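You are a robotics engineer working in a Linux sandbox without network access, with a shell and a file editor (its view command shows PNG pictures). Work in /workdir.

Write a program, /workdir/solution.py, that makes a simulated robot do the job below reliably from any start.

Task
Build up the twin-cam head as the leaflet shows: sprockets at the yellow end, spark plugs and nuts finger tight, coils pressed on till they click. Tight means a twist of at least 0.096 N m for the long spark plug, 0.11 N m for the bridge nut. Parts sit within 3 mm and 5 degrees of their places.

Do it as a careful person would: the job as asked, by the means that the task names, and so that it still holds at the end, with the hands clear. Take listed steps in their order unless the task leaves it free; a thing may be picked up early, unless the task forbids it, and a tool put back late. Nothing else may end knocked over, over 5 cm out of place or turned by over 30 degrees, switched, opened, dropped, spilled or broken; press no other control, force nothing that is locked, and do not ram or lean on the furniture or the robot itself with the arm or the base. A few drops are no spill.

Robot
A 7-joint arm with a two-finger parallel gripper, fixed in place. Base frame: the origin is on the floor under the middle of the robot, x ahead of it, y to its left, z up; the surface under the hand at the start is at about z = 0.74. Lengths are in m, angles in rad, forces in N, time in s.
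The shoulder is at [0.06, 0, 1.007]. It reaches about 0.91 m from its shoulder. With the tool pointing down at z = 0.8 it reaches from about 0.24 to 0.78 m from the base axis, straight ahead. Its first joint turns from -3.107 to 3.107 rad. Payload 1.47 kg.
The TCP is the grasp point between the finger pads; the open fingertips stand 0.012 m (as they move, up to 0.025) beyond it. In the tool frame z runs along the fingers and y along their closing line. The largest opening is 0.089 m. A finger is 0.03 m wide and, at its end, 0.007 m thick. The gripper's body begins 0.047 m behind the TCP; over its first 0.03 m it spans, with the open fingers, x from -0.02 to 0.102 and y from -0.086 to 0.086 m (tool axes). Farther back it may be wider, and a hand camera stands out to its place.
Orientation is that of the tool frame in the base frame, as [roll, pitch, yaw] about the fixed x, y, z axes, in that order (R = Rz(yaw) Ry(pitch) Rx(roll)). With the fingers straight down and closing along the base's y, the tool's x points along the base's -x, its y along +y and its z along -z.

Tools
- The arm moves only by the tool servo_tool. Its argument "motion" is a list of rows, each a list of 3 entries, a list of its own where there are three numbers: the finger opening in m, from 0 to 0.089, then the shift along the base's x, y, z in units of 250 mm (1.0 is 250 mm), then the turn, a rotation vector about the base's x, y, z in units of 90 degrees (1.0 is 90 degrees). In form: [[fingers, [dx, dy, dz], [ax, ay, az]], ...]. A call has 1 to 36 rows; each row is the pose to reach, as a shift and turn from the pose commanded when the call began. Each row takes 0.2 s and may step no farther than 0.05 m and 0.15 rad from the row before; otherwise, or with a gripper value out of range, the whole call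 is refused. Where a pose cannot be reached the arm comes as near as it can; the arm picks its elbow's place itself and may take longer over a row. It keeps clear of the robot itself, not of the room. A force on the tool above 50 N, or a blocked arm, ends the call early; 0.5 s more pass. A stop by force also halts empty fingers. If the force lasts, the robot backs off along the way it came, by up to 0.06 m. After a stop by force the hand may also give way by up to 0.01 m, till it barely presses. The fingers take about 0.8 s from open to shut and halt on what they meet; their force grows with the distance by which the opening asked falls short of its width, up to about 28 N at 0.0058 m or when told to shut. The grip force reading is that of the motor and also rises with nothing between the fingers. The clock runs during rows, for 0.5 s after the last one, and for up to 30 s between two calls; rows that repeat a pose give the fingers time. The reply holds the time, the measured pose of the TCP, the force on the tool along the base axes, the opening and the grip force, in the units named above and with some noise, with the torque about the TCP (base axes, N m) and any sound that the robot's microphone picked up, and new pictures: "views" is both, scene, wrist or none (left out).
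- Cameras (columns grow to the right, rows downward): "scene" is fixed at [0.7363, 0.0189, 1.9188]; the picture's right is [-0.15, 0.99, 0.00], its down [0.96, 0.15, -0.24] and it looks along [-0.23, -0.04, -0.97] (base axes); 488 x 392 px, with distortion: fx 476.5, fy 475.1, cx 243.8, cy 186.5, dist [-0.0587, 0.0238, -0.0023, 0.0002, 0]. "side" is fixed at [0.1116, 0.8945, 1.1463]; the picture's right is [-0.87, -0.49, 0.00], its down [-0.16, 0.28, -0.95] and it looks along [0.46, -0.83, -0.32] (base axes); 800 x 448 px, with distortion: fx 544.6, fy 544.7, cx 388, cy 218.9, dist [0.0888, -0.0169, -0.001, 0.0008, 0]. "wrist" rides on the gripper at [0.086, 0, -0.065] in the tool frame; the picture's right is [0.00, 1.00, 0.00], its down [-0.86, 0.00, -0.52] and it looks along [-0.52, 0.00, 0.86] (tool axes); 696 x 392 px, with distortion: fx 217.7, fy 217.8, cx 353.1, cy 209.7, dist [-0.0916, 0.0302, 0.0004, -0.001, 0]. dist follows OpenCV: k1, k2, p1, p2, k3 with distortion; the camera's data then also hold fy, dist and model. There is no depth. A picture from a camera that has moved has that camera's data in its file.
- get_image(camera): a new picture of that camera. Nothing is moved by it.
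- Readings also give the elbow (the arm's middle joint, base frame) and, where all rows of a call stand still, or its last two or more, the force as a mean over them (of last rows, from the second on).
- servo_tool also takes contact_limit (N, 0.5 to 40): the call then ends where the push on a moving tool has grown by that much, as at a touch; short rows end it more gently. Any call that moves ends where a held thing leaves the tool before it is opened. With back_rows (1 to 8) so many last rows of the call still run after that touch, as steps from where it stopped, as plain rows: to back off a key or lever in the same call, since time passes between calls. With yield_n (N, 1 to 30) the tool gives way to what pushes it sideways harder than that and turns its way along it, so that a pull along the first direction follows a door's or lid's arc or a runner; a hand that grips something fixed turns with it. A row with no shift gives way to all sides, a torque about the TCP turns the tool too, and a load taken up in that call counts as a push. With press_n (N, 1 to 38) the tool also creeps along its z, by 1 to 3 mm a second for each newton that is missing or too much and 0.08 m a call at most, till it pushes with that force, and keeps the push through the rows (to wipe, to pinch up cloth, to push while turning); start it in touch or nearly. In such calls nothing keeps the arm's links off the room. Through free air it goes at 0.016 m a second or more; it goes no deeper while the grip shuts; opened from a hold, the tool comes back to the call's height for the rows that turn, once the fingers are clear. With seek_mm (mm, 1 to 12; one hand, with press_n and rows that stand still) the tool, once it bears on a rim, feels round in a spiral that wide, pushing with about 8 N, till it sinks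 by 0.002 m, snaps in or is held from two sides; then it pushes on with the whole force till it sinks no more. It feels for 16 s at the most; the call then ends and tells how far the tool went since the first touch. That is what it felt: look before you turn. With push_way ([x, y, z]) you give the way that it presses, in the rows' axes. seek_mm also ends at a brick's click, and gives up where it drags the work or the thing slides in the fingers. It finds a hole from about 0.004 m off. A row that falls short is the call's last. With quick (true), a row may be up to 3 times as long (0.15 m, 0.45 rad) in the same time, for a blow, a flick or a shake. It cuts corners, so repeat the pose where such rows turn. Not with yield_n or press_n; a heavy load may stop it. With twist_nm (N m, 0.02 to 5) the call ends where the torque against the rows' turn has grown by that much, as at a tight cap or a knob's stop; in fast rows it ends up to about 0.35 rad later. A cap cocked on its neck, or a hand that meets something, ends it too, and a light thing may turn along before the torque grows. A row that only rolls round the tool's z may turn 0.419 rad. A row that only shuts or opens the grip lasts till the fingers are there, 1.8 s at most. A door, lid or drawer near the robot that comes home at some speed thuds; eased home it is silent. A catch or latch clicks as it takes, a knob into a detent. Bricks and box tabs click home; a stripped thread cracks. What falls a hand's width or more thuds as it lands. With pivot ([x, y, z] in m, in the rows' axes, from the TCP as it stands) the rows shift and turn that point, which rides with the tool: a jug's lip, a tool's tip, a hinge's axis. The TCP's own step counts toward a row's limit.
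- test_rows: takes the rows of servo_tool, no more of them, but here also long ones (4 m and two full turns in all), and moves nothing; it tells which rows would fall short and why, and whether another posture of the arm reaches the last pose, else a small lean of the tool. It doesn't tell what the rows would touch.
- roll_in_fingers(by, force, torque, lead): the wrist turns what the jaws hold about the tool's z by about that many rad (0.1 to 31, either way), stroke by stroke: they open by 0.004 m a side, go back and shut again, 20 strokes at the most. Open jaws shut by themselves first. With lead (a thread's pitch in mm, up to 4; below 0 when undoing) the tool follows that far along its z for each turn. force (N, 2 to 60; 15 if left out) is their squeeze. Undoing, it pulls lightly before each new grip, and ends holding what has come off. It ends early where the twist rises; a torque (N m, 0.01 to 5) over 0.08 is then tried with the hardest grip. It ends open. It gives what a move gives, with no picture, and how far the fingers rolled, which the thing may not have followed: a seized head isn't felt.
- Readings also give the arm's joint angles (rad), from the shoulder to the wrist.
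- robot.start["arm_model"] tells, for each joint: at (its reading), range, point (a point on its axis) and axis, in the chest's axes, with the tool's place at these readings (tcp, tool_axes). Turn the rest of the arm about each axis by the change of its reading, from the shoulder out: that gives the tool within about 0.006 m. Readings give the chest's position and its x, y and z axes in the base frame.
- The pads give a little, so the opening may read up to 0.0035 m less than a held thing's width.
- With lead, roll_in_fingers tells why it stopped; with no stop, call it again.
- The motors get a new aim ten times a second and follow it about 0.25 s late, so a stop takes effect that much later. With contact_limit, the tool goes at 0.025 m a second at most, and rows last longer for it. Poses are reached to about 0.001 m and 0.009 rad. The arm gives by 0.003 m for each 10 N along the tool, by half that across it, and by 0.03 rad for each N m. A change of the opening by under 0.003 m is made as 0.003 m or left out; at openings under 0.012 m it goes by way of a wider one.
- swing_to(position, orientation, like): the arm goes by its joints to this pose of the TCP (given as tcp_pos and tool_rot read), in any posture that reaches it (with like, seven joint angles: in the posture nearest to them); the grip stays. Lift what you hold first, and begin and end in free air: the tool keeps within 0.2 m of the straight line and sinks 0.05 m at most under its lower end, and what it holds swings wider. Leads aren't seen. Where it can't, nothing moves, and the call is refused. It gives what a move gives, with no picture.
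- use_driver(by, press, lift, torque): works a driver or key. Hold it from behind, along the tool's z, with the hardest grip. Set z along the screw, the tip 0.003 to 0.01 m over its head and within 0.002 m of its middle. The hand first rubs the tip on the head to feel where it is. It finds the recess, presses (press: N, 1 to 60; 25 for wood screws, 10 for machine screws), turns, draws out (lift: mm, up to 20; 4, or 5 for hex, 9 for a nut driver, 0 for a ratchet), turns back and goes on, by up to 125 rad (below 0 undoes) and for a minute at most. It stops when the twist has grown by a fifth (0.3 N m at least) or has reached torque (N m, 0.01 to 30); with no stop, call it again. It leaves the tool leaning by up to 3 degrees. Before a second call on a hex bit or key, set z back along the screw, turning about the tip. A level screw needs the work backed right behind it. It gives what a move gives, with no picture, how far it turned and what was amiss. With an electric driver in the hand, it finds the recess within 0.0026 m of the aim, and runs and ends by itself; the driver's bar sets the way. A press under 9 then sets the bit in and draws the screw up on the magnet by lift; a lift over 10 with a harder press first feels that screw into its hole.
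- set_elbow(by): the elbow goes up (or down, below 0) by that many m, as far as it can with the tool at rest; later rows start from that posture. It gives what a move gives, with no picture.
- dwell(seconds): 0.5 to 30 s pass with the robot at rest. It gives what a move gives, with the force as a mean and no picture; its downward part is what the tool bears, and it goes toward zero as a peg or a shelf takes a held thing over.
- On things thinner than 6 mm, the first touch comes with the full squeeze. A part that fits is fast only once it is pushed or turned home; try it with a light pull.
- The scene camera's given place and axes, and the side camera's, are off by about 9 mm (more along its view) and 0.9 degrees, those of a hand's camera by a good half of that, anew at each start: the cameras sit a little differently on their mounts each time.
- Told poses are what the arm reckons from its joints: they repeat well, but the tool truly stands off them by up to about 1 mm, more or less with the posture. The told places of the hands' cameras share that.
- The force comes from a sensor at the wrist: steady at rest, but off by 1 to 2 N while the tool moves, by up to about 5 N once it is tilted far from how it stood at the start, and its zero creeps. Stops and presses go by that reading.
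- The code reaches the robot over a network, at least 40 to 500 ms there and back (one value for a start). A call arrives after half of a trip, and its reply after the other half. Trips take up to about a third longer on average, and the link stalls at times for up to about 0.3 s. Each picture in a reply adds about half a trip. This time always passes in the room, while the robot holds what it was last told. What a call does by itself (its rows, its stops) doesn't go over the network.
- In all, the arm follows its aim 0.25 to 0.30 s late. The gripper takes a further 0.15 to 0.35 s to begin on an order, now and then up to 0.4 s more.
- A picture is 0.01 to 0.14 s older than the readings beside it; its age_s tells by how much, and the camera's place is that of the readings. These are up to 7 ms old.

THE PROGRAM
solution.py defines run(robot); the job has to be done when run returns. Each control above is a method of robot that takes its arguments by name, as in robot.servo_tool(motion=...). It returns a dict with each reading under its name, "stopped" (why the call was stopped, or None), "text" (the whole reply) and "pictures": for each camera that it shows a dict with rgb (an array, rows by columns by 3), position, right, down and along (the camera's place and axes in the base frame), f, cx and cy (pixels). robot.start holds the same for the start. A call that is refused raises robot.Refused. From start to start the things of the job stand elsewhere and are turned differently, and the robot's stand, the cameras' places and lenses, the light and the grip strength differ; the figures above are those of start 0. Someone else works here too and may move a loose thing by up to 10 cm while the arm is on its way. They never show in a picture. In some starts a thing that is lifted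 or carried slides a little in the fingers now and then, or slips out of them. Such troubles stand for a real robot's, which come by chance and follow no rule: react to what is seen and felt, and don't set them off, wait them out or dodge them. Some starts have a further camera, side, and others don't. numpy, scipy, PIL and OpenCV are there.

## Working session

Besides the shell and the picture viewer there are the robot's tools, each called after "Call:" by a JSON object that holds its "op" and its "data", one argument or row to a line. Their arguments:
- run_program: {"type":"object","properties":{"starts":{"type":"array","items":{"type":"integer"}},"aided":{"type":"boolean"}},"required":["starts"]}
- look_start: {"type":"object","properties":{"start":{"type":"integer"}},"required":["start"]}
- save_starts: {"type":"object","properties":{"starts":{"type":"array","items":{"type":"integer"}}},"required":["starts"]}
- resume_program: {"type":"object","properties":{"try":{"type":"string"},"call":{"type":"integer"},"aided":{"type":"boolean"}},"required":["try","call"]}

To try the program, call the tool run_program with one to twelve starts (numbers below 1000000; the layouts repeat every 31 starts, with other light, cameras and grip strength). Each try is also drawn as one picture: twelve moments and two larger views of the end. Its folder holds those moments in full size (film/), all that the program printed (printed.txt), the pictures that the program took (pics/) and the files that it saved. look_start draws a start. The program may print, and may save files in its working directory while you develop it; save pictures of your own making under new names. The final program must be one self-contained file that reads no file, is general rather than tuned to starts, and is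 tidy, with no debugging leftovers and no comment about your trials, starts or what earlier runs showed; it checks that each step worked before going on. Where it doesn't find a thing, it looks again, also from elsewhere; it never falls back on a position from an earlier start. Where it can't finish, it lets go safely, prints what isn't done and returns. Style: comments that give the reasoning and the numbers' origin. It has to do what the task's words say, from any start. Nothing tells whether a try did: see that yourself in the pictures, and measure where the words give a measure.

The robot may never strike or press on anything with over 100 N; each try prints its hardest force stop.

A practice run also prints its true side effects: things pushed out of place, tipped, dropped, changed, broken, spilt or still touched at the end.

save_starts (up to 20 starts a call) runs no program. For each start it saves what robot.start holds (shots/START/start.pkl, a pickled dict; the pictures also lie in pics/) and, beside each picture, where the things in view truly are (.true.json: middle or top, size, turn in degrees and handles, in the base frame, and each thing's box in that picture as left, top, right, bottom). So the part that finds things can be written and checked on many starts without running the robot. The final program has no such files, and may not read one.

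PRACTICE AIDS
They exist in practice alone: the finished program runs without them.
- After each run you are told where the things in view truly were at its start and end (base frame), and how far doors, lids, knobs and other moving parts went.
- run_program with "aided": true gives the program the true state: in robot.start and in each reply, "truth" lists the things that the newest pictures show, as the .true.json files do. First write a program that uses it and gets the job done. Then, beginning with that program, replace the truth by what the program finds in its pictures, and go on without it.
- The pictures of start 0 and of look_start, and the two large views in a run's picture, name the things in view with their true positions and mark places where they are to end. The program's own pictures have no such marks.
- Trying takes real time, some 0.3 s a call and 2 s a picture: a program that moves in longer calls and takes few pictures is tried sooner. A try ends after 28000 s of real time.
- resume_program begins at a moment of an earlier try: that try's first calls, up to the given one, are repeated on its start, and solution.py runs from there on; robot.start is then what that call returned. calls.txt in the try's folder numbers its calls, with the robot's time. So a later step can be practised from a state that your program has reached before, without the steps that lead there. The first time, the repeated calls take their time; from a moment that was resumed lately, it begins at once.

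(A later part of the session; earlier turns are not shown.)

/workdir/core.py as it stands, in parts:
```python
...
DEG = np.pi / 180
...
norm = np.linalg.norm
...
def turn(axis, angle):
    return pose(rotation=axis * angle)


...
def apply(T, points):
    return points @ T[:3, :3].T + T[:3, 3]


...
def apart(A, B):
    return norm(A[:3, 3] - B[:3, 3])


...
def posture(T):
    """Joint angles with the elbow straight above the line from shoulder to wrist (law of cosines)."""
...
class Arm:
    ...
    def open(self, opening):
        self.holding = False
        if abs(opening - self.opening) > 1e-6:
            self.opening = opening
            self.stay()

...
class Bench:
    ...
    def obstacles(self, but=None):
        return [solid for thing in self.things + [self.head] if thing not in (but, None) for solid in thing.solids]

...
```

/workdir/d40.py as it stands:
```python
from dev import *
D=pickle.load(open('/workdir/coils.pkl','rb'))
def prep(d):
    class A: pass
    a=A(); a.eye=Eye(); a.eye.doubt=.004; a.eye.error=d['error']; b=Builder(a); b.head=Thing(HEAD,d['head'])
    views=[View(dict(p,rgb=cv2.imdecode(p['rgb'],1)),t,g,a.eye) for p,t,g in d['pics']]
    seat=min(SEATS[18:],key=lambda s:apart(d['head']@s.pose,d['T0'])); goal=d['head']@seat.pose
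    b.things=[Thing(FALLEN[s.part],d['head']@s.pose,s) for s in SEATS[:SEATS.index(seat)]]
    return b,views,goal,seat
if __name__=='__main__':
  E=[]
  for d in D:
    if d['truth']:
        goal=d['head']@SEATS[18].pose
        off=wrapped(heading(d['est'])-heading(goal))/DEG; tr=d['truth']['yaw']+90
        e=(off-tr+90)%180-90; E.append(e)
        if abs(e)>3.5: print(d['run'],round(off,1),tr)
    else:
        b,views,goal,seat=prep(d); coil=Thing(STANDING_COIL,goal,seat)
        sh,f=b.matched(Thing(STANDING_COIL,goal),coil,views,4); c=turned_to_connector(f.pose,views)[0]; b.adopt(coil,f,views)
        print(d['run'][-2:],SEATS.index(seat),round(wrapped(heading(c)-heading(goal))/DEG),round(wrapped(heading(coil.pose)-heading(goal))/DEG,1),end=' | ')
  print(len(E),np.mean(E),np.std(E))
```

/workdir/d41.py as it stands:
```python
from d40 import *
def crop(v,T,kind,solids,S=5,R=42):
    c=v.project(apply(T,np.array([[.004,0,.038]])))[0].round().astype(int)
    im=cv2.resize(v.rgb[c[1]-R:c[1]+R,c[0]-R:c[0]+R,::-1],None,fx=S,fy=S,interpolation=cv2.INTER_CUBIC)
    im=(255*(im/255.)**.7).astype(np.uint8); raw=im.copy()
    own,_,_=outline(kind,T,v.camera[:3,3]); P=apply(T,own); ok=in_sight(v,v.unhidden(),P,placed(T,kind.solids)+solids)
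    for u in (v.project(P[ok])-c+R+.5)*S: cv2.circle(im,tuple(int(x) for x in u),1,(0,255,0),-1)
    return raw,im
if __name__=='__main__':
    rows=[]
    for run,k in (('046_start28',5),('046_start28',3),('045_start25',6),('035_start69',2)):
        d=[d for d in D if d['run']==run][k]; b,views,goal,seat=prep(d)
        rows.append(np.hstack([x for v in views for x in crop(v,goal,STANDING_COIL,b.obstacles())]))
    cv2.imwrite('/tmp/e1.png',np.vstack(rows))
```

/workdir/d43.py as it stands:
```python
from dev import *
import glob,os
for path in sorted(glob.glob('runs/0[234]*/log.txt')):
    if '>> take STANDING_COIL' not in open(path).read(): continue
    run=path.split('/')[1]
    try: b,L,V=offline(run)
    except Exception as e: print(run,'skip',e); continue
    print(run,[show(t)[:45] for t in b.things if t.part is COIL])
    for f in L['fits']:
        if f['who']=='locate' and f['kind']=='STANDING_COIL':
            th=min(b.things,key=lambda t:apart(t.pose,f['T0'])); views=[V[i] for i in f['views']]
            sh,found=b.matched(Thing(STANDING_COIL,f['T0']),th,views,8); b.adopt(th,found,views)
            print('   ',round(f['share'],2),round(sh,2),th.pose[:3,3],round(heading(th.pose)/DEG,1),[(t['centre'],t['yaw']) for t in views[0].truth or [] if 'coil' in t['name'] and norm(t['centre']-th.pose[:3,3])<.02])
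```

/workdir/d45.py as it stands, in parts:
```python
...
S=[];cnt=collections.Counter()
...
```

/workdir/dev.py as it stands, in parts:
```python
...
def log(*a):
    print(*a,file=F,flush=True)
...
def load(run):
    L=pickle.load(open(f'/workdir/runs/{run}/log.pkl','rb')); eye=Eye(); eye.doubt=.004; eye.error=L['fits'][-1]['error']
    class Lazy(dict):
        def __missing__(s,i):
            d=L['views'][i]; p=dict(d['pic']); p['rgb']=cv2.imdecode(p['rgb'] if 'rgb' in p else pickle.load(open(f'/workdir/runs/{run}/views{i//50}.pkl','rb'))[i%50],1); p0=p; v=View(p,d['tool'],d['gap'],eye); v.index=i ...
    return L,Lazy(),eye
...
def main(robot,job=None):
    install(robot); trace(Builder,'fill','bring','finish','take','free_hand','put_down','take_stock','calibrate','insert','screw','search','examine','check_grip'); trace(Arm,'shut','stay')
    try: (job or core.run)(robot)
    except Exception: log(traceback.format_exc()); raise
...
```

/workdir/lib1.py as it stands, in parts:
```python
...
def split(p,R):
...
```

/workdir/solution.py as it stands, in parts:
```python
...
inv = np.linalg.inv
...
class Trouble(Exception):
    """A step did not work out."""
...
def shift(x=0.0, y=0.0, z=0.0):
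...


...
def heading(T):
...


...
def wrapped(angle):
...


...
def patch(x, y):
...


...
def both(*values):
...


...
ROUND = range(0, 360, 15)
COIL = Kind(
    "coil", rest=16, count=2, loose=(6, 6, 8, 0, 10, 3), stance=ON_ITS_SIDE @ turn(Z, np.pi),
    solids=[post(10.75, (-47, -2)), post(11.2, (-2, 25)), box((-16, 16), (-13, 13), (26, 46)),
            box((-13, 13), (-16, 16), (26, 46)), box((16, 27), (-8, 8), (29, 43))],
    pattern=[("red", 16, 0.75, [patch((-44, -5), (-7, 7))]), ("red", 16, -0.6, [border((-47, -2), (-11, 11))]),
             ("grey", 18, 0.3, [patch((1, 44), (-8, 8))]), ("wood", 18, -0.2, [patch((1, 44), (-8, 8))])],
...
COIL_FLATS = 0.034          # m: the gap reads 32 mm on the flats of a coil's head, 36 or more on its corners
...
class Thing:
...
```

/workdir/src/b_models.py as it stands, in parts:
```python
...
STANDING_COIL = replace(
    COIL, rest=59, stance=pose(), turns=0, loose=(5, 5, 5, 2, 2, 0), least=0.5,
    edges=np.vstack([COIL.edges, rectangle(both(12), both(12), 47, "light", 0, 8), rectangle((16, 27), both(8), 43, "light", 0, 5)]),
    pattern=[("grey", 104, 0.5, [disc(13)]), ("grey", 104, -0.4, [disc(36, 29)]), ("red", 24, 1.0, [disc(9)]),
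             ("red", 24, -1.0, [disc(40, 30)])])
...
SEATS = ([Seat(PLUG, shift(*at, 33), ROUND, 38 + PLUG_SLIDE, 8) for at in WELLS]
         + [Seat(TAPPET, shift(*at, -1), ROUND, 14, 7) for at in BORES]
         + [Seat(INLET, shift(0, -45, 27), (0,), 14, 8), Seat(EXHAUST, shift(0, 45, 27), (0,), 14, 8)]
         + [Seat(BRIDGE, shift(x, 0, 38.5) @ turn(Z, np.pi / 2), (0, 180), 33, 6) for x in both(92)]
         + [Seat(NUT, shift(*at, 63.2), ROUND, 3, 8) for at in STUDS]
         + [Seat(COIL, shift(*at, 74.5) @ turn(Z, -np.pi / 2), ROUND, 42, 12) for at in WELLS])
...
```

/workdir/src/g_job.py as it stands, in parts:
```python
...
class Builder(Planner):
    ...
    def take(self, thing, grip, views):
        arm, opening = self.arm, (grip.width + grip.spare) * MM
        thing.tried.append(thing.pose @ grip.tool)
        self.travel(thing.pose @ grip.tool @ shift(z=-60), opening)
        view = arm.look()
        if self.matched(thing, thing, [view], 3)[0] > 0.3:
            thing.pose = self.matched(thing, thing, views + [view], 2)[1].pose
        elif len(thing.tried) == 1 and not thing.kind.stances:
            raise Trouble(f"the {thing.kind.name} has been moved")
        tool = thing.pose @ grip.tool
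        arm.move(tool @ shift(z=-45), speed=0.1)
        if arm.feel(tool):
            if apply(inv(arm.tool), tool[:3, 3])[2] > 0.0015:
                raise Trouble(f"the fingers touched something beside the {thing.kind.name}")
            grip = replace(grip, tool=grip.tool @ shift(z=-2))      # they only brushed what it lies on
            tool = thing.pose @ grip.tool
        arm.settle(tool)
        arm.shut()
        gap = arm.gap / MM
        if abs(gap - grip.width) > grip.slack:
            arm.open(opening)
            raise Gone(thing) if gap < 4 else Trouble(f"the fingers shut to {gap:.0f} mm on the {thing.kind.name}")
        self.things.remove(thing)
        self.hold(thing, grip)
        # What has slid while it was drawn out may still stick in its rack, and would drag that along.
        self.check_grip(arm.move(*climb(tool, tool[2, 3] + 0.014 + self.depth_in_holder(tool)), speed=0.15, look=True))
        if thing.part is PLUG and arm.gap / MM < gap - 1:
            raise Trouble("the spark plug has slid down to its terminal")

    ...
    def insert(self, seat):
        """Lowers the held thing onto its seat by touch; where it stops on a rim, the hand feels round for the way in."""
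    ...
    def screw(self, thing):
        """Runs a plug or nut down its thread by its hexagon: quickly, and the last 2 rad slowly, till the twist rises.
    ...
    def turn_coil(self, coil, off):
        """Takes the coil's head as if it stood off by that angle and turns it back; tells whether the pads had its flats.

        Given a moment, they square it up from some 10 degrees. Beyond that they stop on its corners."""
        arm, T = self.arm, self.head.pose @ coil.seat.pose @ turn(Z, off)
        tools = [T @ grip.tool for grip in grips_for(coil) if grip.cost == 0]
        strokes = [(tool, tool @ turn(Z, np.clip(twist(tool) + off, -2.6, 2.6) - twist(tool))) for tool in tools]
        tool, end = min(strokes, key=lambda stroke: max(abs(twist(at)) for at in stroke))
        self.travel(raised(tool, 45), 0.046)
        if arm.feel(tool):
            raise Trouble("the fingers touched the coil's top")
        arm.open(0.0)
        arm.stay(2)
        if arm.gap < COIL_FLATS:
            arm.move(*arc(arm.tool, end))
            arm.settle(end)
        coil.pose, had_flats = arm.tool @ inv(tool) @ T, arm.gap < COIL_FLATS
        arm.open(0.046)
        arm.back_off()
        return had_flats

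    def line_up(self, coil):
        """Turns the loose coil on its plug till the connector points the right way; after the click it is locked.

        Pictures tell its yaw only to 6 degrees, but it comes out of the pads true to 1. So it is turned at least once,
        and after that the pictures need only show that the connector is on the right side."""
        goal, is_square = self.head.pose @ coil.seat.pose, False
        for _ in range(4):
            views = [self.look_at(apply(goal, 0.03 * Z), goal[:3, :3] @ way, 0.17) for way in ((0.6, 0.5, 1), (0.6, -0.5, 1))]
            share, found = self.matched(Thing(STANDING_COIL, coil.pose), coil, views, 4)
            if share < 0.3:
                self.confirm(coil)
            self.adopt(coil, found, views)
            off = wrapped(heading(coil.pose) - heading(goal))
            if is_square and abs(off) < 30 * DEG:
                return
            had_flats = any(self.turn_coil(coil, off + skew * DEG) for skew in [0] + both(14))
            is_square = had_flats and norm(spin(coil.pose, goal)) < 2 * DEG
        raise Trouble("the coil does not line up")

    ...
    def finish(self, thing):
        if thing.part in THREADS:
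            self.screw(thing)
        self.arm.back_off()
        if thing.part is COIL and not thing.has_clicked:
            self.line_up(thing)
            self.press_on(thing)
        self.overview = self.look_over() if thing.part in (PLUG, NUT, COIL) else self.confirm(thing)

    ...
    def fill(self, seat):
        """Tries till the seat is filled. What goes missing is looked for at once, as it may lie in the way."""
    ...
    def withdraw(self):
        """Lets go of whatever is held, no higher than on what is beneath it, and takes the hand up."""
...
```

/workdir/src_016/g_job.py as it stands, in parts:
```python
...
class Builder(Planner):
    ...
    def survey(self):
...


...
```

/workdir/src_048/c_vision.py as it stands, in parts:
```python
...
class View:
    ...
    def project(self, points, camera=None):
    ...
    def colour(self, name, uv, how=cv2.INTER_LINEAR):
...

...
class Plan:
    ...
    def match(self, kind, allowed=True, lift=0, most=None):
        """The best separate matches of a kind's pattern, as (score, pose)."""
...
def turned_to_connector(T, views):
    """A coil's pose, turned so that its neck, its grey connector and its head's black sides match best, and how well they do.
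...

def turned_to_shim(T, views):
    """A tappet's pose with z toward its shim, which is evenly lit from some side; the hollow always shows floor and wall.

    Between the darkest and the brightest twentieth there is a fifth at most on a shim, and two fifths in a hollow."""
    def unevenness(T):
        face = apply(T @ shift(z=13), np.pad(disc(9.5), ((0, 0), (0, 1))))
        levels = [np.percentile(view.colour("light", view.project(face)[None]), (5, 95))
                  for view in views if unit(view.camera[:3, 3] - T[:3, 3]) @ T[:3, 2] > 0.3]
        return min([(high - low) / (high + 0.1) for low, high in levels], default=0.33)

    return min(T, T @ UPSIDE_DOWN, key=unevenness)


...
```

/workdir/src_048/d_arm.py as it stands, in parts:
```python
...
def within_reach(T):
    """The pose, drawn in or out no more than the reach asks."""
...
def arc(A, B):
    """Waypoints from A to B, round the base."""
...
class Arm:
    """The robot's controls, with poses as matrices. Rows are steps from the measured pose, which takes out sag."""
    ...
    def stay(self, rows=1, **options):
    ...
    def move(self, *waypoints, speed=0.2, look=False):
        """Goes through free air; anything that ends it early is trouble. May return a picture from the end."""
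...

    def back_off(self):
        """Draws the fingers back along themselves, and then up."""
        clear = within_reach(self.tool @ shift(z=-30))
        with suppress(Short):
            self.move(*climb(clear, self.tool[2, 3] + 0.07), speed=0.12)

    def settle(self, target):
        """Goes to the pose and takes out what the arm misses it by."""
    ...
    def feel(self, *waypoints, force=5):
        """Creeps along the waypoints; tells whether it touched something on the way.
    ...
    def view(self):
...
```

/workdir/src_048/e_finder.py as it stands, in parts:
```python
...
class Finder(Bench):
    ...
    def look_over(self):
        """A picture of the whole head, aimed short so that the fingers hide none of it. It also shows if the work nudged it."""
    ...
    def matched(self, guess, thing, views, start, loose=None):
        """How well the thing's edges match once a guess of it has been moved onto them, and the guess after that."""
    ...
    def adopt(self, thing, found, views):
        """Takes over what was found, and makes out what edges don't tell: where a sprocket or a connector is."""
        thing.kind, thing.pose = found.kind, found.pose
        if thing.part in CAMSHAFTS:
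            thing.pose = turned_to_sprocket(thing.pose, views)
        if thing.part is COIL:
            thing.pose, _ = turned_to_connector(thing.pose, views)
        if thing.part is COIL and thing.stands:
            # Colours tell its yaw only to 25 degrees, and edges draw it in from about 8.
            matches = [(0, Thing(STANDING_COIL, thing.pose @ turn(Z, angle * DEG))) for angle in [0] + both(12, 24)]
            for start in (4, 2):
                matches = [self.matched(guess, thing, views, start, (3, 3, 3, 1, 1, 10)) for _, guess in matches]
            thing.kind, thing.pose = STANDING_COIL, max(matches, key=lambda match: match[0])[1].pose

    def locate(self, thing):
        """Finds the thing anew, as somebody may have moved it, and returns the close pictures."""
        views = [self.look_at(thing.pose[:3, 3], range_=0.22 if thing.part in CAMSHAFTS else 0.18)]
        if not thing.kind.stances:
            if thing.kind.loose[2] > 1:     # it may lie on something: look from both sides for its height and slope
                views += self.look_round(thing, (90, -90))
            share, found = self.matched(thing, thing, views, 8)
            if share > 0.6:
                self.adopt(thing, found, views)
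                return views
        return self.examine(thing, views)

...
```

```bash
cd /workdir && cat > d46.py <<'E'
from d45 import *
O=pickle.load(open('/tmp/O.pkl','rb'))
def w(a): return (a+180)%360-180
# reference: truth where known (its yaw may be mod 180), else the combined best
ref=[]
for d,R in zip(S,O):
    y=R[np.argmax(R[:,1]+.3*R[:,2]-.2*R[:,3]),0]
    if 'yaw' in d:
        c=np.array(d['truth']['centre'])[:2]-d['est'][:2,3]; t=w(np.degrees(np.arctan2(c[1],c[0]))-180)
        y2=min((w(d['yaw']),w(d['yaw']+180)),key=lambda a:abs(w(a-t)))
        if abs(w(y2-y))>7: print('differs',d['run'],y,y2)
        y=y2
    ref.append(y)
for name,wt in dict(edge=(1,0,0),colour=(0,1,0),even=(0,0,-1),ec=(1,.3,0),ec6=(1,.6,0),ec1=(1,1,0),ee=(1,0,-.3),all=(1,.3,-.3),all2=(1,.5,-.5)).items():
    m=[];e=[]
    for d,R,y in zip(S,O,ref):
        s=R[:,1:4]@wt; ok=np.abs(w(R[:,0]-y))<9; far=np.abs(w(R[:,0]-y))>30
        m.append(s[ok].max()-s[far].max() if ok.any() else -9); e.append(w(R[s.argmax(),0]-y))
    m=np.array(m); k=np.argsort(m)[:4]
    print(name,round(m.mean(),2),round(m.std(),3),round(m.mean()/m.std(),1),[(S[i]['run'][-6:],round(float(m[i]),2)) for i in k],np.round(np.sort(e)[[0,1,-2,-1]],1))
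E
python3 d46.py
```

```text
edge 0.1 0.051 2.0 [('art152', -0.06), ('tart76', -0.04), ('tart82', -0.01), ('tart93', 0.01)] [-180.   -90.     5.1  177.3]
colour 0.26 0.122 2.1 [('art131', -0.15), ('art131', -0.14), ('art152', -0.09), ('tart93', -0.07)] [-110.2 -107.5   22.1   49.6]
even 0.06 0.077 0.8 [('art152', -0.11), ('tart67', -0.08), ('tart77', -0.06), ('tart77', -0.06)] [-180.  -179.9  179.9  179.9]
ec 0.23 0.063 3.6 [('tart76', 0.01), ('art152', 0.03), ('tart99', 0.07), ('tart45', 0.09)] [-4.4 -3.5  5.1  6.8]
ec6 0.33 0.092 3.6 [('art152', -0.0), ('tart76', 0.06), ('art131', 0.1), ('tart99', 0.11)] [-36.6  -4.4   5.1   6.8]
ec1 0.45 0.134 3.4 [('art152', -0.05), ('art131', 0.06), ('tart93', 0.09), ('art131', 0.1)] [-36.6 -14.1   6.8   7.1]
ee 0.16 0.055 2.9 [('art152', -0.02), ('tart76', 0.0), ('tart99', 0.04), ('tart62', 0.05)] [-180.    -6.5    5.1    6.8]
all 0.3 0.073 4.2 [('tart76', 0.05), ('art152', 0.06), ('tart99', 0.09), ('tart68', 0.13)] [-3.1 -2.7  5.1  6.8]
all2 0.42 0.095 4.5 [('art152', 0.06), ('tart76', 0.11), ('tart99', 0.13), ('tart68', 0.17)] [-4.4 -2.7  6.8  7.1]
```

```bash
cd /workdir && cat >> d46.py <<'E'
from d41 import crop
rows=[]
for i in k:
    d=S[i]; b,views,goal,seat=prep(d); R=O[i]; s=R[:,1:4]@wt
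    print(d['run'],round(ref[i])); print(np.round(R[np.argsort(-s)[:5],:6],2))
    rows.append(np.hstack([x for v in views for x in crop(v,goal@turn(Z,ref[i]*DEG),STANDING_COIL,b.obstacles(),4,50)]))
cv2.imwrite('/tmp/e1.png',np.vstack(rows))
T=np.array([R[np.argmin(np.abs(w(R[:,0]-y)))] for R,y in zip(O,ref)]); Fq=np.array([R[np.argmin(np.abs(w(R[:,0]-y-q)))] for R,y in zip(O,ref) for q in (90,180,270)])
for n,c in (('share',1),('colour',2),('uneven',3),('light',4),('blue',5)): print(n,np.round(np.percentile(T[:,c],(0,5,50,95,100)),2),np.round(np.percentile(Fq[:,c],(0,5,50,95,100)),2))
E
python3 d46.py | tail -29
```

```text
048_start152 54
[[ 54.32   0.48   0.4    0.21   0.55   1.11]
 [ 17.71   0.42   0.51   0.31   0.54   1.15]
 [ 49.1    0.45   0.42   0.34   0.58   1.12]
 [ 61.66   0.44   0.38   0.3    0.52   1.1 ]
 [143.91   0.48   0.19   0.35   0.55   1.07]]
035_start76 4
[[   7.32    0.61    0.47    0.24    0.61    1.17]
 [  -2.49    0.59    0.41    0.18    0.6     1.17]
 [-162.27    0.6     0.26    0.24    0.65    1.07]
 [-178.73    0.65    0.29    0.38    0.61    1.07]
 [  16.55    0.59    0.37    0.39    0.59    1.16]]
037_start99 124
[[ 121.92    0.68    0.46    0.06    0.65    1.16]
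 [ 124.31    0.67    0.48    0.07    0.65    1.17]
 [-148.72    0.66    0.31    0.13    0.62    1.07]
 [ 132.86    0.6     0.42    0.19    0.63    1.15]
 [-147.47    0.64    0.27    0.15    0.63    1.07]]
033_start68 120
[[ 119.68    0.69    0.47    0.04    0.62    1.15]
 [ 114.61    0.66    0.43    0.04    0.62    1.15]
 [-153.44    0.62    0.32    0.07    0.62    1.06]
 [-154.57    0.63    0.27    0.07    0.62    1.05]
 [-151.42    0.61    0.3     0.07    0.62    1.05]]
share [0.48 0.62 0.71 0.79 0.85] [0.41 0.48 0.58 0.71 0.79]
colour [0.32 0.4  0.5  0.59 0.62] [-0.41 -0.32 -0.03  0.26  0.46]
uneven [0.02 0.03 0.05 0.11 0.24] [0.01 0.04 0.32 0.63 0.74]
light [0.55 0.61 0.64 0.69 0.71] [0.16 0.28 0.48 0.63 0.77]
blue [1.11 1.15 1.17 1.18 1.19] [0.79 0.99 1.06 1.11 1.13]
```

View /tmp/e1.png

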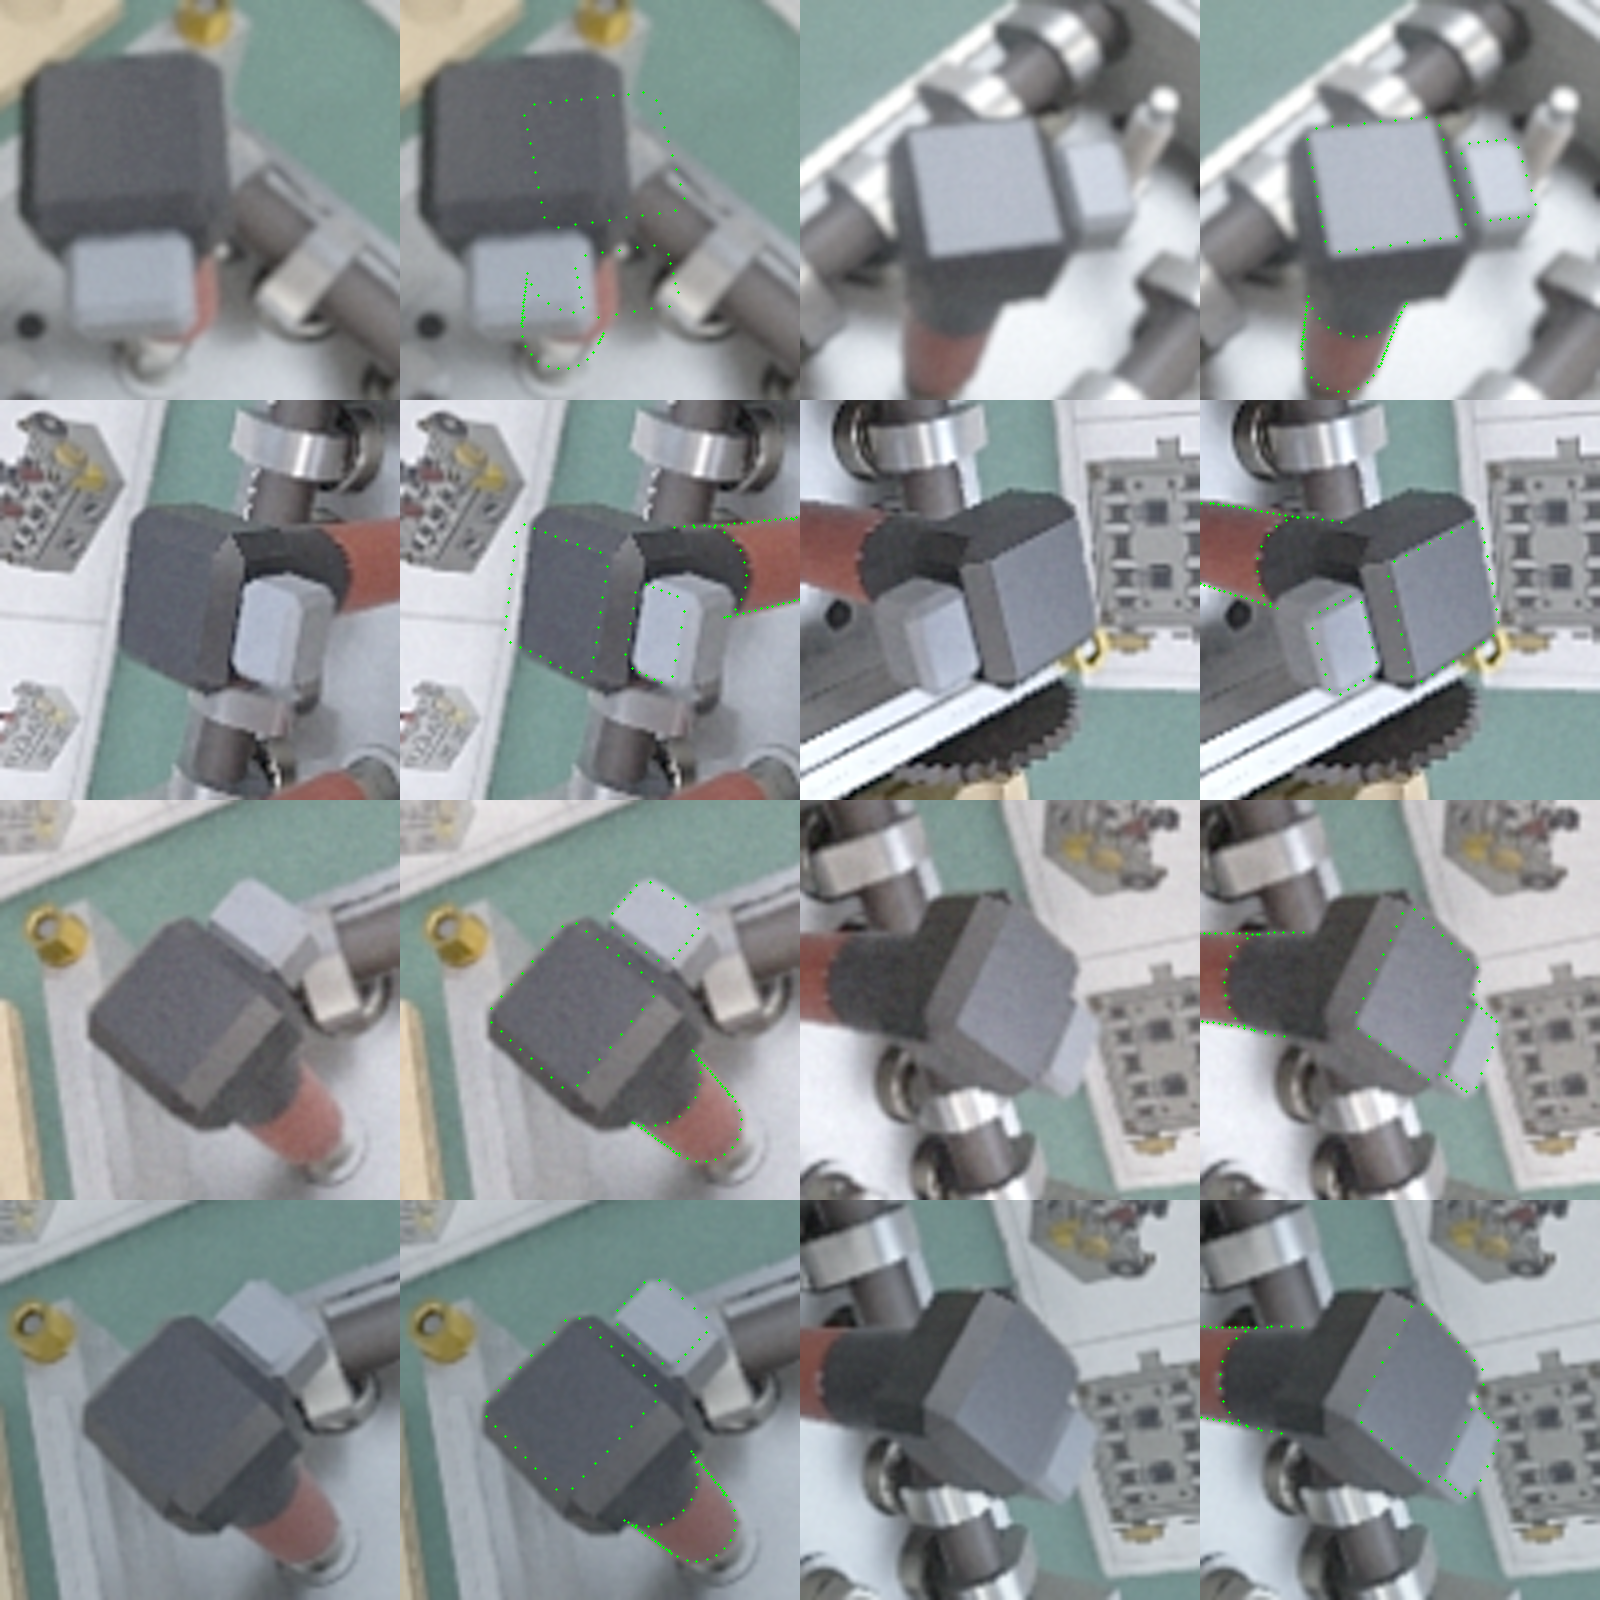

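```bash
cd /workdir && cat > d47.py <<'E'
from d40 import *
for d in D:
    if d['run'] in('048_start152','046_start28'):
        goal=min((d['head']@s.pose for s in SEATS[18:]),key=lambda T:apart(T,d['T0'])); P=apply(goal,.03*Z)
        print(d['run'],[(np.round(p['position'],3).tolist(),round(norm(np.cross(P-p['position'],p['along']))*1000,1),p['age_s'],np.round(posture(t),2).tolist()) for p,t,g in d['pics'][:1]])
E
python3 d47.py; python3 - <<'E'
import glob,re,json,numpy as np
for run,sl in (('048_start152',slice(-36,-26)),('048_start131',slice(-40,-34))):
    fs=sorted(glob.glob(f'/workdir/runs/{run}/pics/*_wrist.json'),key=lambda f:int(re.findall(r'(\d+)_wrist',f)[0]))
    for f in fs[sl]:
        p=json.load(open(f)); print(f[-15:],p['position'],p['along'],p['age_s'])
E
grep -h "look .* line_up" runs/03[3567]*/log.txt runs/043*/log.txt | awk '$5<"[0.41"' | head -24 | cut -c1-120; grep -c "blocked" runs/03[1-7]*/log.txt runs/043*/log.txt | grep -v ":0"; cut -c1-150 runs/048_start125/calls.txt | awk 'NF>4' | head
```

```text
046_start28 [([0.351, -0.051, 1.075], np.float64(0.8), 0.031, [-1.09, -0.4, 0.0, 2.93, 0.0, -0.23, -0.66])]
046_start28 [([0.351, -0.051, 1.075], np.float64(0.9), 0.019, [-1.09, -0.4, 0.0, 2.94, 0.0, -0.23, -0.66])]
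046_start28 [([0.352, -0.05, 1.075], np.float64(0.8), 0.016, [-1.09, -0.41, 0.0, 2.94, 0.0, -0.22, -0.66])]
046_start28 [([0.352, -0.05, 1.076], np.float64(0.7), 0.04, [-1.09, -0.41, 0.0, 2.94, 0.0, -0.22, -0.66])]
046_start28 [([0.352, -0.13, 1.075], np.float64(0.8), 0.031, [-1.25, -0.29, 0.0, 2.86, 0.0, -0.22, -0.59])]
046_start28 [([0.352, -0.131, 1.075], np.float64(0.3), 0.027, [-1.25, -0.29, 0.0, 2.85, 0.0, -0.22, -0.59])]
046_start28 [([0.352, -0.131, 1.075], np.float64(0.5), 0.035, [-1.25, -0.28, 0.0, 2.85, 0.0, -0.22, -0.59])]
046_start28 [([0.351, -0.13, 1.075], np.float64(0.5), 0.013, [-1.26, -0.29, 0.0, 2.86, 0.0, -0.23, -0.58])]
048_start152 [([0.352, -0.05, 1.074], np.float64(1.1), 0.047, [-1.09, -0.39, 0.0, 2.93, 0.0, -0.24, -0.66])]
048_start152 [([0.352, -0.05, 1.076], np.float64(1.5), 0.042, [-1.09, -0.41, 0.0, 2.94, 0.0, -0.22, -0.66])]
048_start152 [([0.353, -0.131, 1.075], np.float64(1.1), 0.04, [-1.25, -0.29, 0.0, 2.85, 0.0, -0.21, -0.59])]
048_start152 [([0.352, -0.131, 1.075], np.float64(1.3), 0.019, [-1.25, -0.28, 0.0, 2.86, 0.0, -0.23, -0.59])]
1091_wrist.json [0.6316, -0.2468, 0.9169] [0.2316, -0.4054, -0.8843] 0.044
1093_wrist.json [0.6234, -0.4137, 0.8608] [0.3332, 0.5808, -0.7428] 0.04
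1096_wrist.json [0.7501, -0.3679, 0.895] [-0.4442, 0.2559, -0.8586] 0.051
1103_wrist.json [0.7508, -0.3679, 0.8488] [-0.4491, 0.2551, -0.8563] 0.033
1105_wrist.json [0.5326, -0.0688, 0.985] [-0.2581, -0.4491, -0.8554] 0.048
1155_wrist.json [0.4333, -0.0437, 1.0535] [-0.2378, -0.0035, -0.9713] 0.034
1159_wrist.json [0.2935, -0.3441, 0.9405] [0.001, -0.0039, -1.0] 0.042
1161_wrist.json [0.2116, -0.3454, 0.913] [0.47, -0.0023, -0.8827] 0.024
1165_wrist.json [0.3625, -0.386, 0.9132] [-0.4041, 0.238, -0.8832] 0.041
1168_wrist.json [0.3416, -0.3447, 0.9256] [-0.3221, -0.1005, -0.9414] 0.048
1162_wrist.json [0.3666, -0.4742, 0.8932] [0.0417, -0.0652, -0.997] 0.026
1165_wrist.json [0.4207, -0.1144, 0.9077] [-0.002, 0.9932, -0.1163] 0.054
1174_wrist.json [0.3815, -0.0589, 1.0757] [0.231, 0.4122, -0.8814] 0.045
1178_wrist.json [0.3839, 0.03, 1.0907] [0.2119, -0.1187, -0.9701] 0.052
1189_wrist.json [0.3806, -0.059, 1.0761] [0.2369, 0.4039, -0.8836] 0.053
1193_wrist.json [0.3848, 0.0298, 1.0905] [0.2094, -0.1189, -0.9706] 0.027
  look 202 line_up 2523 [ 0.4548 -0.0442  0.973 ] q [-0.44 -0.66  0.46  2.84  1.85  0.26 -1.28]
  look 203 line_up 2530 [ 0.4546 -0.0282  0.9711] q [-0.36 -0.59  0.32  3.09 -0.09 -0.36 -0.03]
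  look 204 line_up 2552 [ 0.456  -0.0449  0.9733] q [ 0.33 -0.65 -0.38  3.03  0.48 -0.24 -0.25]
  look 205 line_up 2556 [ 0.4544 -0.029   0.9708] q [-0.07 -0.52  0.25  3.07  0.51 -0.41 -0.49]
  look 206 line_up 2580 [ 0.4558 -0.044   0.9735] q [ 0.01 -0.56  0.06  2.76  2.    0.02 -1.55]
  look 207 line_up 2588 [ 0.4546 -0.0286  0.9718] q [-0.36 -0.59  0.33  3.09 -0.06 -0.35 -0.05]
  look 144 line_up 1756 [ 0.5051 -0.0635  0.9745] q [ 0.56 -0.47 -0.66  2.87  0.34 -0.3  -0.17]
  look 145 line_up 1760 [ 0.5107 -0.0732  0.9812] q [ 0.68 -0.62 -1.04  2.73 -0.48  0.05 -1.34]
  look 146 line_up 1788 [ 0.5048 -0.0638  0.9753] q [ 0.6  -0.49 -0.68  2.87  0.41 -0.31 -0.24]
  look 147 line_up 1792 [ 0.5106 -0.0733  0.9802] q [ 0.68 -0.62 -1.03  2.74 -0.41  0.05 -1.39]
  look 148 line_up 1814 [ 0.5049 -0.0643  0.9751] q [ 0.63 -0.49 -0.69  2.86  0.52 -0.31 -0.33]
  look 149 line_up 1818 [ 0.5102 -0.0723  0.981 ] q [ 0.65 -0.6  -0.98  2.75 -0.3   0.03 -1.46]
  look 157 line_up 1881 [ 0.5069 -0.1376  0.9779] q [-2.69  0.45  2.28  2.79 -0.11 -0.2   0.18]
  look 158 line_up 1890 [ 0.505  -0.149   0.9747] q [ 0.69 -0.64 -1.02  2.7   0.68 -0.06 -2.28]
  look 159 line_up 1917 [ 0.5067 -0.1373  0.9774] q [ 0.63 -0.49 -0.78  2.71  0.93 -0.22 -0.69]
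  look 160 line_up 1922 [ 0.5052 -0.1496  0.9742] q [ 0.7  -0.68 -1.16  2.74  0.03 -0.07 -1.77]
  look 161 line_up 1942 [ 0.5068 -0.1382  0.9769] q [ 0.58 -0.47 -0.75  2.72  0.86 -0.2  -0.62]
  look 162 line_up 1947 [ 0.5054 -0.1493  0.9747] q [ 0.7  -0.68 -1.18  2.74 -0.03 -0.07 -1.72]
  look 508 line_up 4601 [ 0.5062 -0.0448  0.9727] q [-0.31 -0.38  0.31  2.62  2.03  0.16 -1.58]
  look 509 line_up 4608 [ 0.5135 -0.0536  0.9813] q [ 0.41 -0.45 -0.51  2.7   0.74  0.1  -2.24]
  look 510 line_up 4634 [ 0.5056 -0.0455  0.9728] q [ 0.77 -0.52 -0.74  2.86  0.64 -0.37 -0.46]
  look 511 line_up 4639 [ 0.513  -0.053   0.9805] q [ 0.63 -0.56 -0.87  2.75 -0.15  0.04 -1.57]
  look 512 line_up 4663 [ 0.506  -0.0446  0.9726] q [ 0.46 -0.41 -0.64  2.9  -0.06 -0.34  0.15]
  look 513 line_up 4668 [ 0.5132 -0.0532  0.9806] q [ 0.77 -0.65 -1.11  2.69 -0.82  0.11 -1.05]
runs/043_start104/log.txt:2
```

```bash
cd /workdir && python3 - <<'E'
import glob,re,cv2,numpy as np,json
run='048_start152'
fs=sorted(glob.glob(f'/workdir/runs/{run}/pics/*_wrist.png'),key=lambda f:int(re.findall(r'(\d+)_wrist',f)[0]))
ims=[]
for f in fs[-27:-19]:
    im=cv2.imread(f)[20:380,130:570].copy(); cv2.putText(im,f.split('/')[-1],(5,20),0,0.7,(0,255,255),2); ims.append(im)
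cv2.imwrite('/tmp/e1.png',np.vstack([np.hstack(ims[i:i+4]) for i in range(0,8,4)]))
print(fs[-1])
E
tail -1 runs/048_start152/calls.txt; grep -B6 -A4 "blocked" runs/043_start104/log.txt | cut -c1-200 | head -30
```

```text
/workdir/runs/048_start152/pics/1311_wrist.png
1240 2785.7 s servo_tool
  look 187 take 2070 [ 0.4118 -0.3861  0.7941] q [-0.69  0.41 -0.16  2.06  0.2   0.66 -1.2 ]
   grip [187] kept 0.94 best 0.94 gap 0.0219 
>> put_down [ 0.425 -0.451  0.758] z[0.91 0.41 0.05] 2070
  look 188 carry 2074 [ 0.4281 -0.4493  0.7927] q [-0.78  0.58 -0.13  1.78  0.17  0.78 -1.44]
  look 189 locate 2085 [ 0.3997 -0.4191  0.8371] q [-0.69  0.26 -0.1   2.39  0.61 -0.06 -0.51]
>> examine F_COIL [ 0.425  -0.4507  0.7576] z[0.91 0.41 0.05] x[-0.41  0.9   0.17] 2085
  stop move 2088 [0.4408, -0.3903, 0.8142] F [0.0, 0.2, 0.1] Tz 0.03 g 0.0885 stopped in row 9: the arm was blocked (hand on something outside); the commanded pose is now the measured one ['the wrist 
!! TROUBLE examine stopped in row 9: the arm was blocked (hand on something outside); the commanded pose is now the measured one 2088
>> free_hand  2088
  look 190 locate 2099 [ 0.4001 -0.4194  0.8372] q [-0.87  0.25 -0.01  2.42  0.05 -0.07 -0.04]
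>> examine F_COIL [ 0.425  -0.4507  0.7576] z[0.91 0.41 0.05] x[-0.41  0.9   0.17] 2099
  look 191 examine 2103 [ 0.4456 -0.3845  0.8038] q [ 0.67  1.3  -1.21  2.15  0.35  0.4   1.2 ]
```

View /tmp/e1.png

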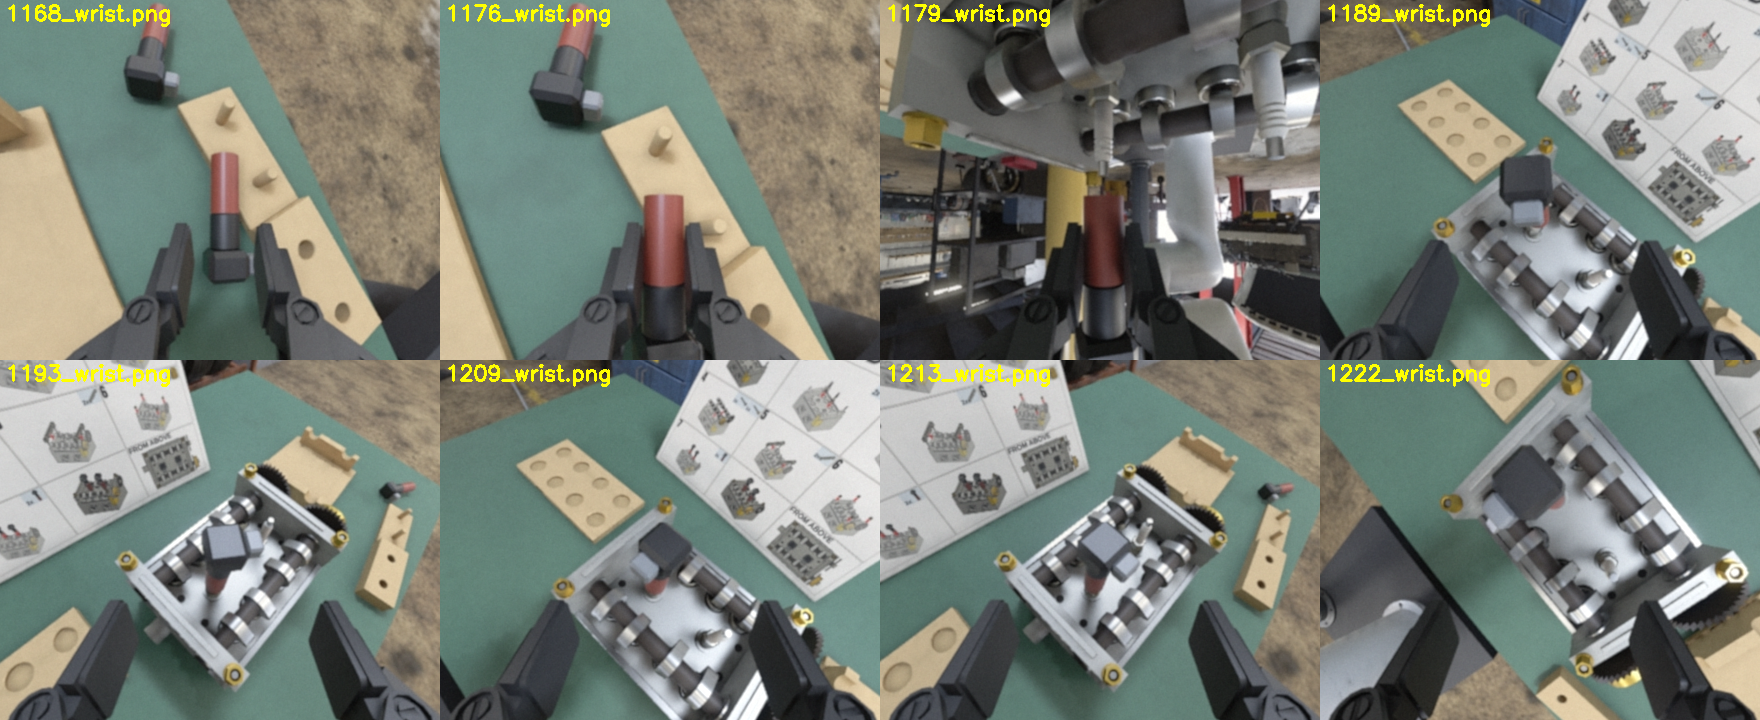

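```bash
cd /workdir && cat > d48.py <<'E'
exec(open('d46.py').read().split('for name,wt')[0])
for name,wt in dict(blue=(0,0,0,0,1),eb2=(1,0,0,0,2),eb3=(1,0,0,0,3),eb2u=(1,0,-.3,0,2),eb3u=(1,0,-.4,0,3),all=(1,.3,-.3,0,3)).items():
  for lab,col in (('two fits',(0,1)),('one fit',(6,7))):
    m=[];e=[]
    for d,R,y in zip(S,O,ref):
        s=R[:,2:6]@wt[1:]+wt[0]*R[:,col[1]]; ok=np.abs(w(R[:,0]-y))<9; far=np.abs(w(R[:,0]-y))>30
        m.append(s[ok].max()-s[far].max()); e.append(w(R[s.argmax(),0]-y))
    m=np.array(m); k=np.argsort(m)[:4]
    print(name,lab,round(m.mean(),2),round(m.std(),3),round(m.mean()/m.std(),1),[(S[i]['run'][-6:],round(float(m[i]),2)) for i in k],np.round(np.sort(e)[[0,1,-2,-1]],1))
E
python3 d48.py
```

```text
blue two fits 0.05 0.015 3.4 [('art152', -0.03), ('art100', 0.02), ('art152', 0.02), ('tart80', 0.02)] [-36.6  -6.8   5.2   9.6]
blue one fit 0.05 0.015 3.4 [('art152', -0.03), ('art100', 0.02), ('art152', 0.02), ('tart80', 0.02)] [-36.6  -6.8   5.2   9.6]
eb2 two fits 0.27 0.062 4.3 [('art152', -0.09), ('tart82', 0.13), ('tart70', 0.14), ('tart30', 0.14)] [-180.    -3.7    4.5    5.1]
eb2 one fit 0.26 0.061 4.3 [('art152', -0.11), ('tart30', 0.13), ('tart82', 0.13), ('tart70', 0.14)] [-180.    -5.3    5.1    5.2]
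eb3 two fits 0.33 0.067 4.9 [('art152', -0.09), ('tart70', 0.18), ('tart30', 0.18), ('tart24', 0.19)] [-180.    -3.7    4.5    5.1]
eb3 one fit 0.33 0.067 4.9 [('art152', -0.12), ('tart30', 0.17), ('tart70', 0.18), ('tart76', 0.19)] [-180.    -5.3    5.1    5.2]
eb2u two fits 0.36 0.076 4.8 [('art152', -0.05), ('tart30', 0.16), ('tart24', 0.17), ('tart76', 0.2)] [-180.    -3.1    4.5    5.1]
eb2u one fit 0.36 0.075 4.8 [('art152', -0.06), ('tart30', 0.14), ('tart24', 0.18), ('tart76', 0.21)] [-180.    -4.2    5.1    5.2]
eb3u two fits 0.47 0.092 5.1 [('art152', -0.05), ('tart30', 0.2), ('tart24', 0.22), ('tart27', 0.27)] [-180.    -6.5    5.1    5.2]
eb3u one fit 0.47 0.091 5.2 [('art152', -0.06), ('tart30', 0.19), ('tart24', 0.24), ('tart27', 0.28)] [-180.    -6.5    5.1    5.2]
all two fits 0.56 0.099 5.6 [('art152', -0.08), ('tart76', 0.35), ('art131', 0.36), ('tart24', 0.37)] [-36.6  -3.1   5.1   6.8]
all one fit 0.56 0.098 5.7 [('art152', -0.05), ('tart76', 0.36), ('art131', 0.36), ('tart69', 0.36)] [-36.6  -4.4   5.1   5.2]
```

```bash
cd /workdir && python3 - <<'E'
def sub(f,a,b):
    s=open(f).read(); assert s.count(a)==1,(f,a,s.count(a)); open(f,'w').write(s.replace(a,b))
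s=open('src/e_finder.py').read()
i=s.index('        if thing.part is COIL:\n            thing.pose, _ = turned_to_connector'); j=s.index('    def locate(self')
s=s[:i]+'''        if thing.part is COIL and thing.stands:
            # Edges draw its yaw in from about 8 degrees, but its head looks much the same after each quarter turn.
            guesses = [Thing(STANDING_COIL, thing.pose @ turn(Z, angle * DEG)) for angle in ROUND]
            _, found = max((self.matched(guess, thing, views, 4, (3, 3, 3, 1, 1, 10)) for guess in guesses),
                           key=lambda match: match[0] + 3 * connector_tint(match[1].pose, views))
            thing.kind, thing.pose = found.kind, found.pose
        elif thing.part is COIL:
            thing.pose, _ = turned_to_connector(thing.pose, views)

'''+s[j:]
open('src/e_finder.py','w').write(s)
sub('src/c_vision.py','''def turned_to_shim(T, views):''','''def connector_tint(T, views):
    """Blue over green where a standing coil's connector would be: 1.17 on its plastic, about 1.06 on bare metal."""
    top = apply(T @ shift(z=43), np.pad(patch((18, 24), (-5, 5)), ((0, 0), (0, 1))))
    pixels = [view.project(top)[None] for view in views]
    return np.mean([view.colour("blue", uv).mean() / (view.colour("light", uv).mean() + 1e-6) for view, uv in zip(views, pixels)])


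def turned_to_shim(T, views):''')
f='src/g_job.py'
sub(f,'''        Given a moment, they square it up from some 10 degrees. Beyond that they stop on its corners."""''',
'''        Given a moment, they square it up from some 10 degrees. Beyond that they stop on its corners,
        and a quarter turn off, a finger comes down on the connector."""''')
sub(f,'''        if arm.feel(tool):
            raise Trouble("the fingers touched the coil's top")
        arm.open(0.0)
        arm.stay(2)
        if arm.gap < COIL_FLATS:
            arm.move(*arc(arm.tool, end))
            arm.settle(end)
        coil.pose, had_flats = arm.tool @ inv(tool) @ T, arm.gap < COIL_FLATS
''','''        if not arm.feel(tool):
            arm.open(0.0)
            arm.stay(2)
        if arm.gap < COIL_FLATS:
            arm.move(*arc(arm.tool, end))
            arm.settle(end)
            coil.pose = arm.tool @ inv(tool) @ T
        had_flats = arm.gap < COIL_FLATS
''')
sub(f,"for skew in [0] + both(14))","for skew in (0, -14, 14, 90))")
sub(f,'''            self.screw(thing)
        self.arm.back_off()
''','''            self.screw(thing)
        self.arm.back_off(60 if thing.part is COIL else 30)     # fingers that rise any nearer catch under a coil's head
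''')
sub('src/d_arm.py','''    def back_off(self):
        """Draws the fingers back along themselves, and then up."""
        clear = within_reach(self.tool @ shift(z=-30))''','''    def back_off(self, mm=30):
        """Draws the fingers back along themselves, and then up."""
        clear = within_reach(self.tool @ shift(z=-mm))''')
E
./build.sh
cat > exp8.py <<'E'
import sys; sys.path.insert(0,'/workdir')
import dev
from dev import *
def job(robot):
    b=Builder(Arm(robot)); b.survey(); b.overview=b.look_over()
    note=Arm.note
    def n(self,r):
        if r['stopped'] and 'blocked' in r['stopped']: log('BLOCKED',r['text'],[f.name for f in traceback.extract_stack()][-12:])
        return note(self,r)
    Arm.note=n
    for s in SEATS[:10]: b.fill(s)
    b.withdraw()
def run(robot): dev.main(robot,job)
E
cp exp8.py solution.py
cat > d44.py <<'E'
from d40 import *
for d in [d for d in D if d['run']=='048_start131'][:3]+[d for d in D if d['run']=='046_start28'][3:7]:
        b,views,goal,seat=prep(d); coil=Thing(STANDING_COIL,goal,seat); t=time.time()
        sh,f=b.matched(Thing(STANDING_COIL,goal),coil,views,4); b.adopt(coil,f,views)
        print(d['run'],round(wrapped(heading(coil.pose)-heading(goal))/DEG,1),round(time.time()-t,1))
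E
python3 d44.py; timeout 300 python3 d43.py | grep '^  '
```

```text
048_start131 90.5 2.3
048_start131 91.4 2.3
048_start131 90.6 2.1
046_start28 2.4 2.1
046_start28 -7.8 2.2
046_start28 2.5 2.5
046_start28 17.5 2.3
    0.72 0.72 [ 0.3839 -0.3179  0.7998] -176.5 [([0.377, -0.319, 0.799], -86.0)]
    0.76 0.76 [ 0.3838 -0.3177  0.7991] -177.0 [([0.377, -0.318, 0.799], -86.0)]
    0.72 0.72 [ 0.383  -0.3181  0.7988] -177.4 [([0.377, -0.319, 0.799], -86.0)]
    0.67 0.67 [ 0.3827 -0.318   0.7984] -175.6 [([0.377, -0.318, 0.799], -86.0)]
```

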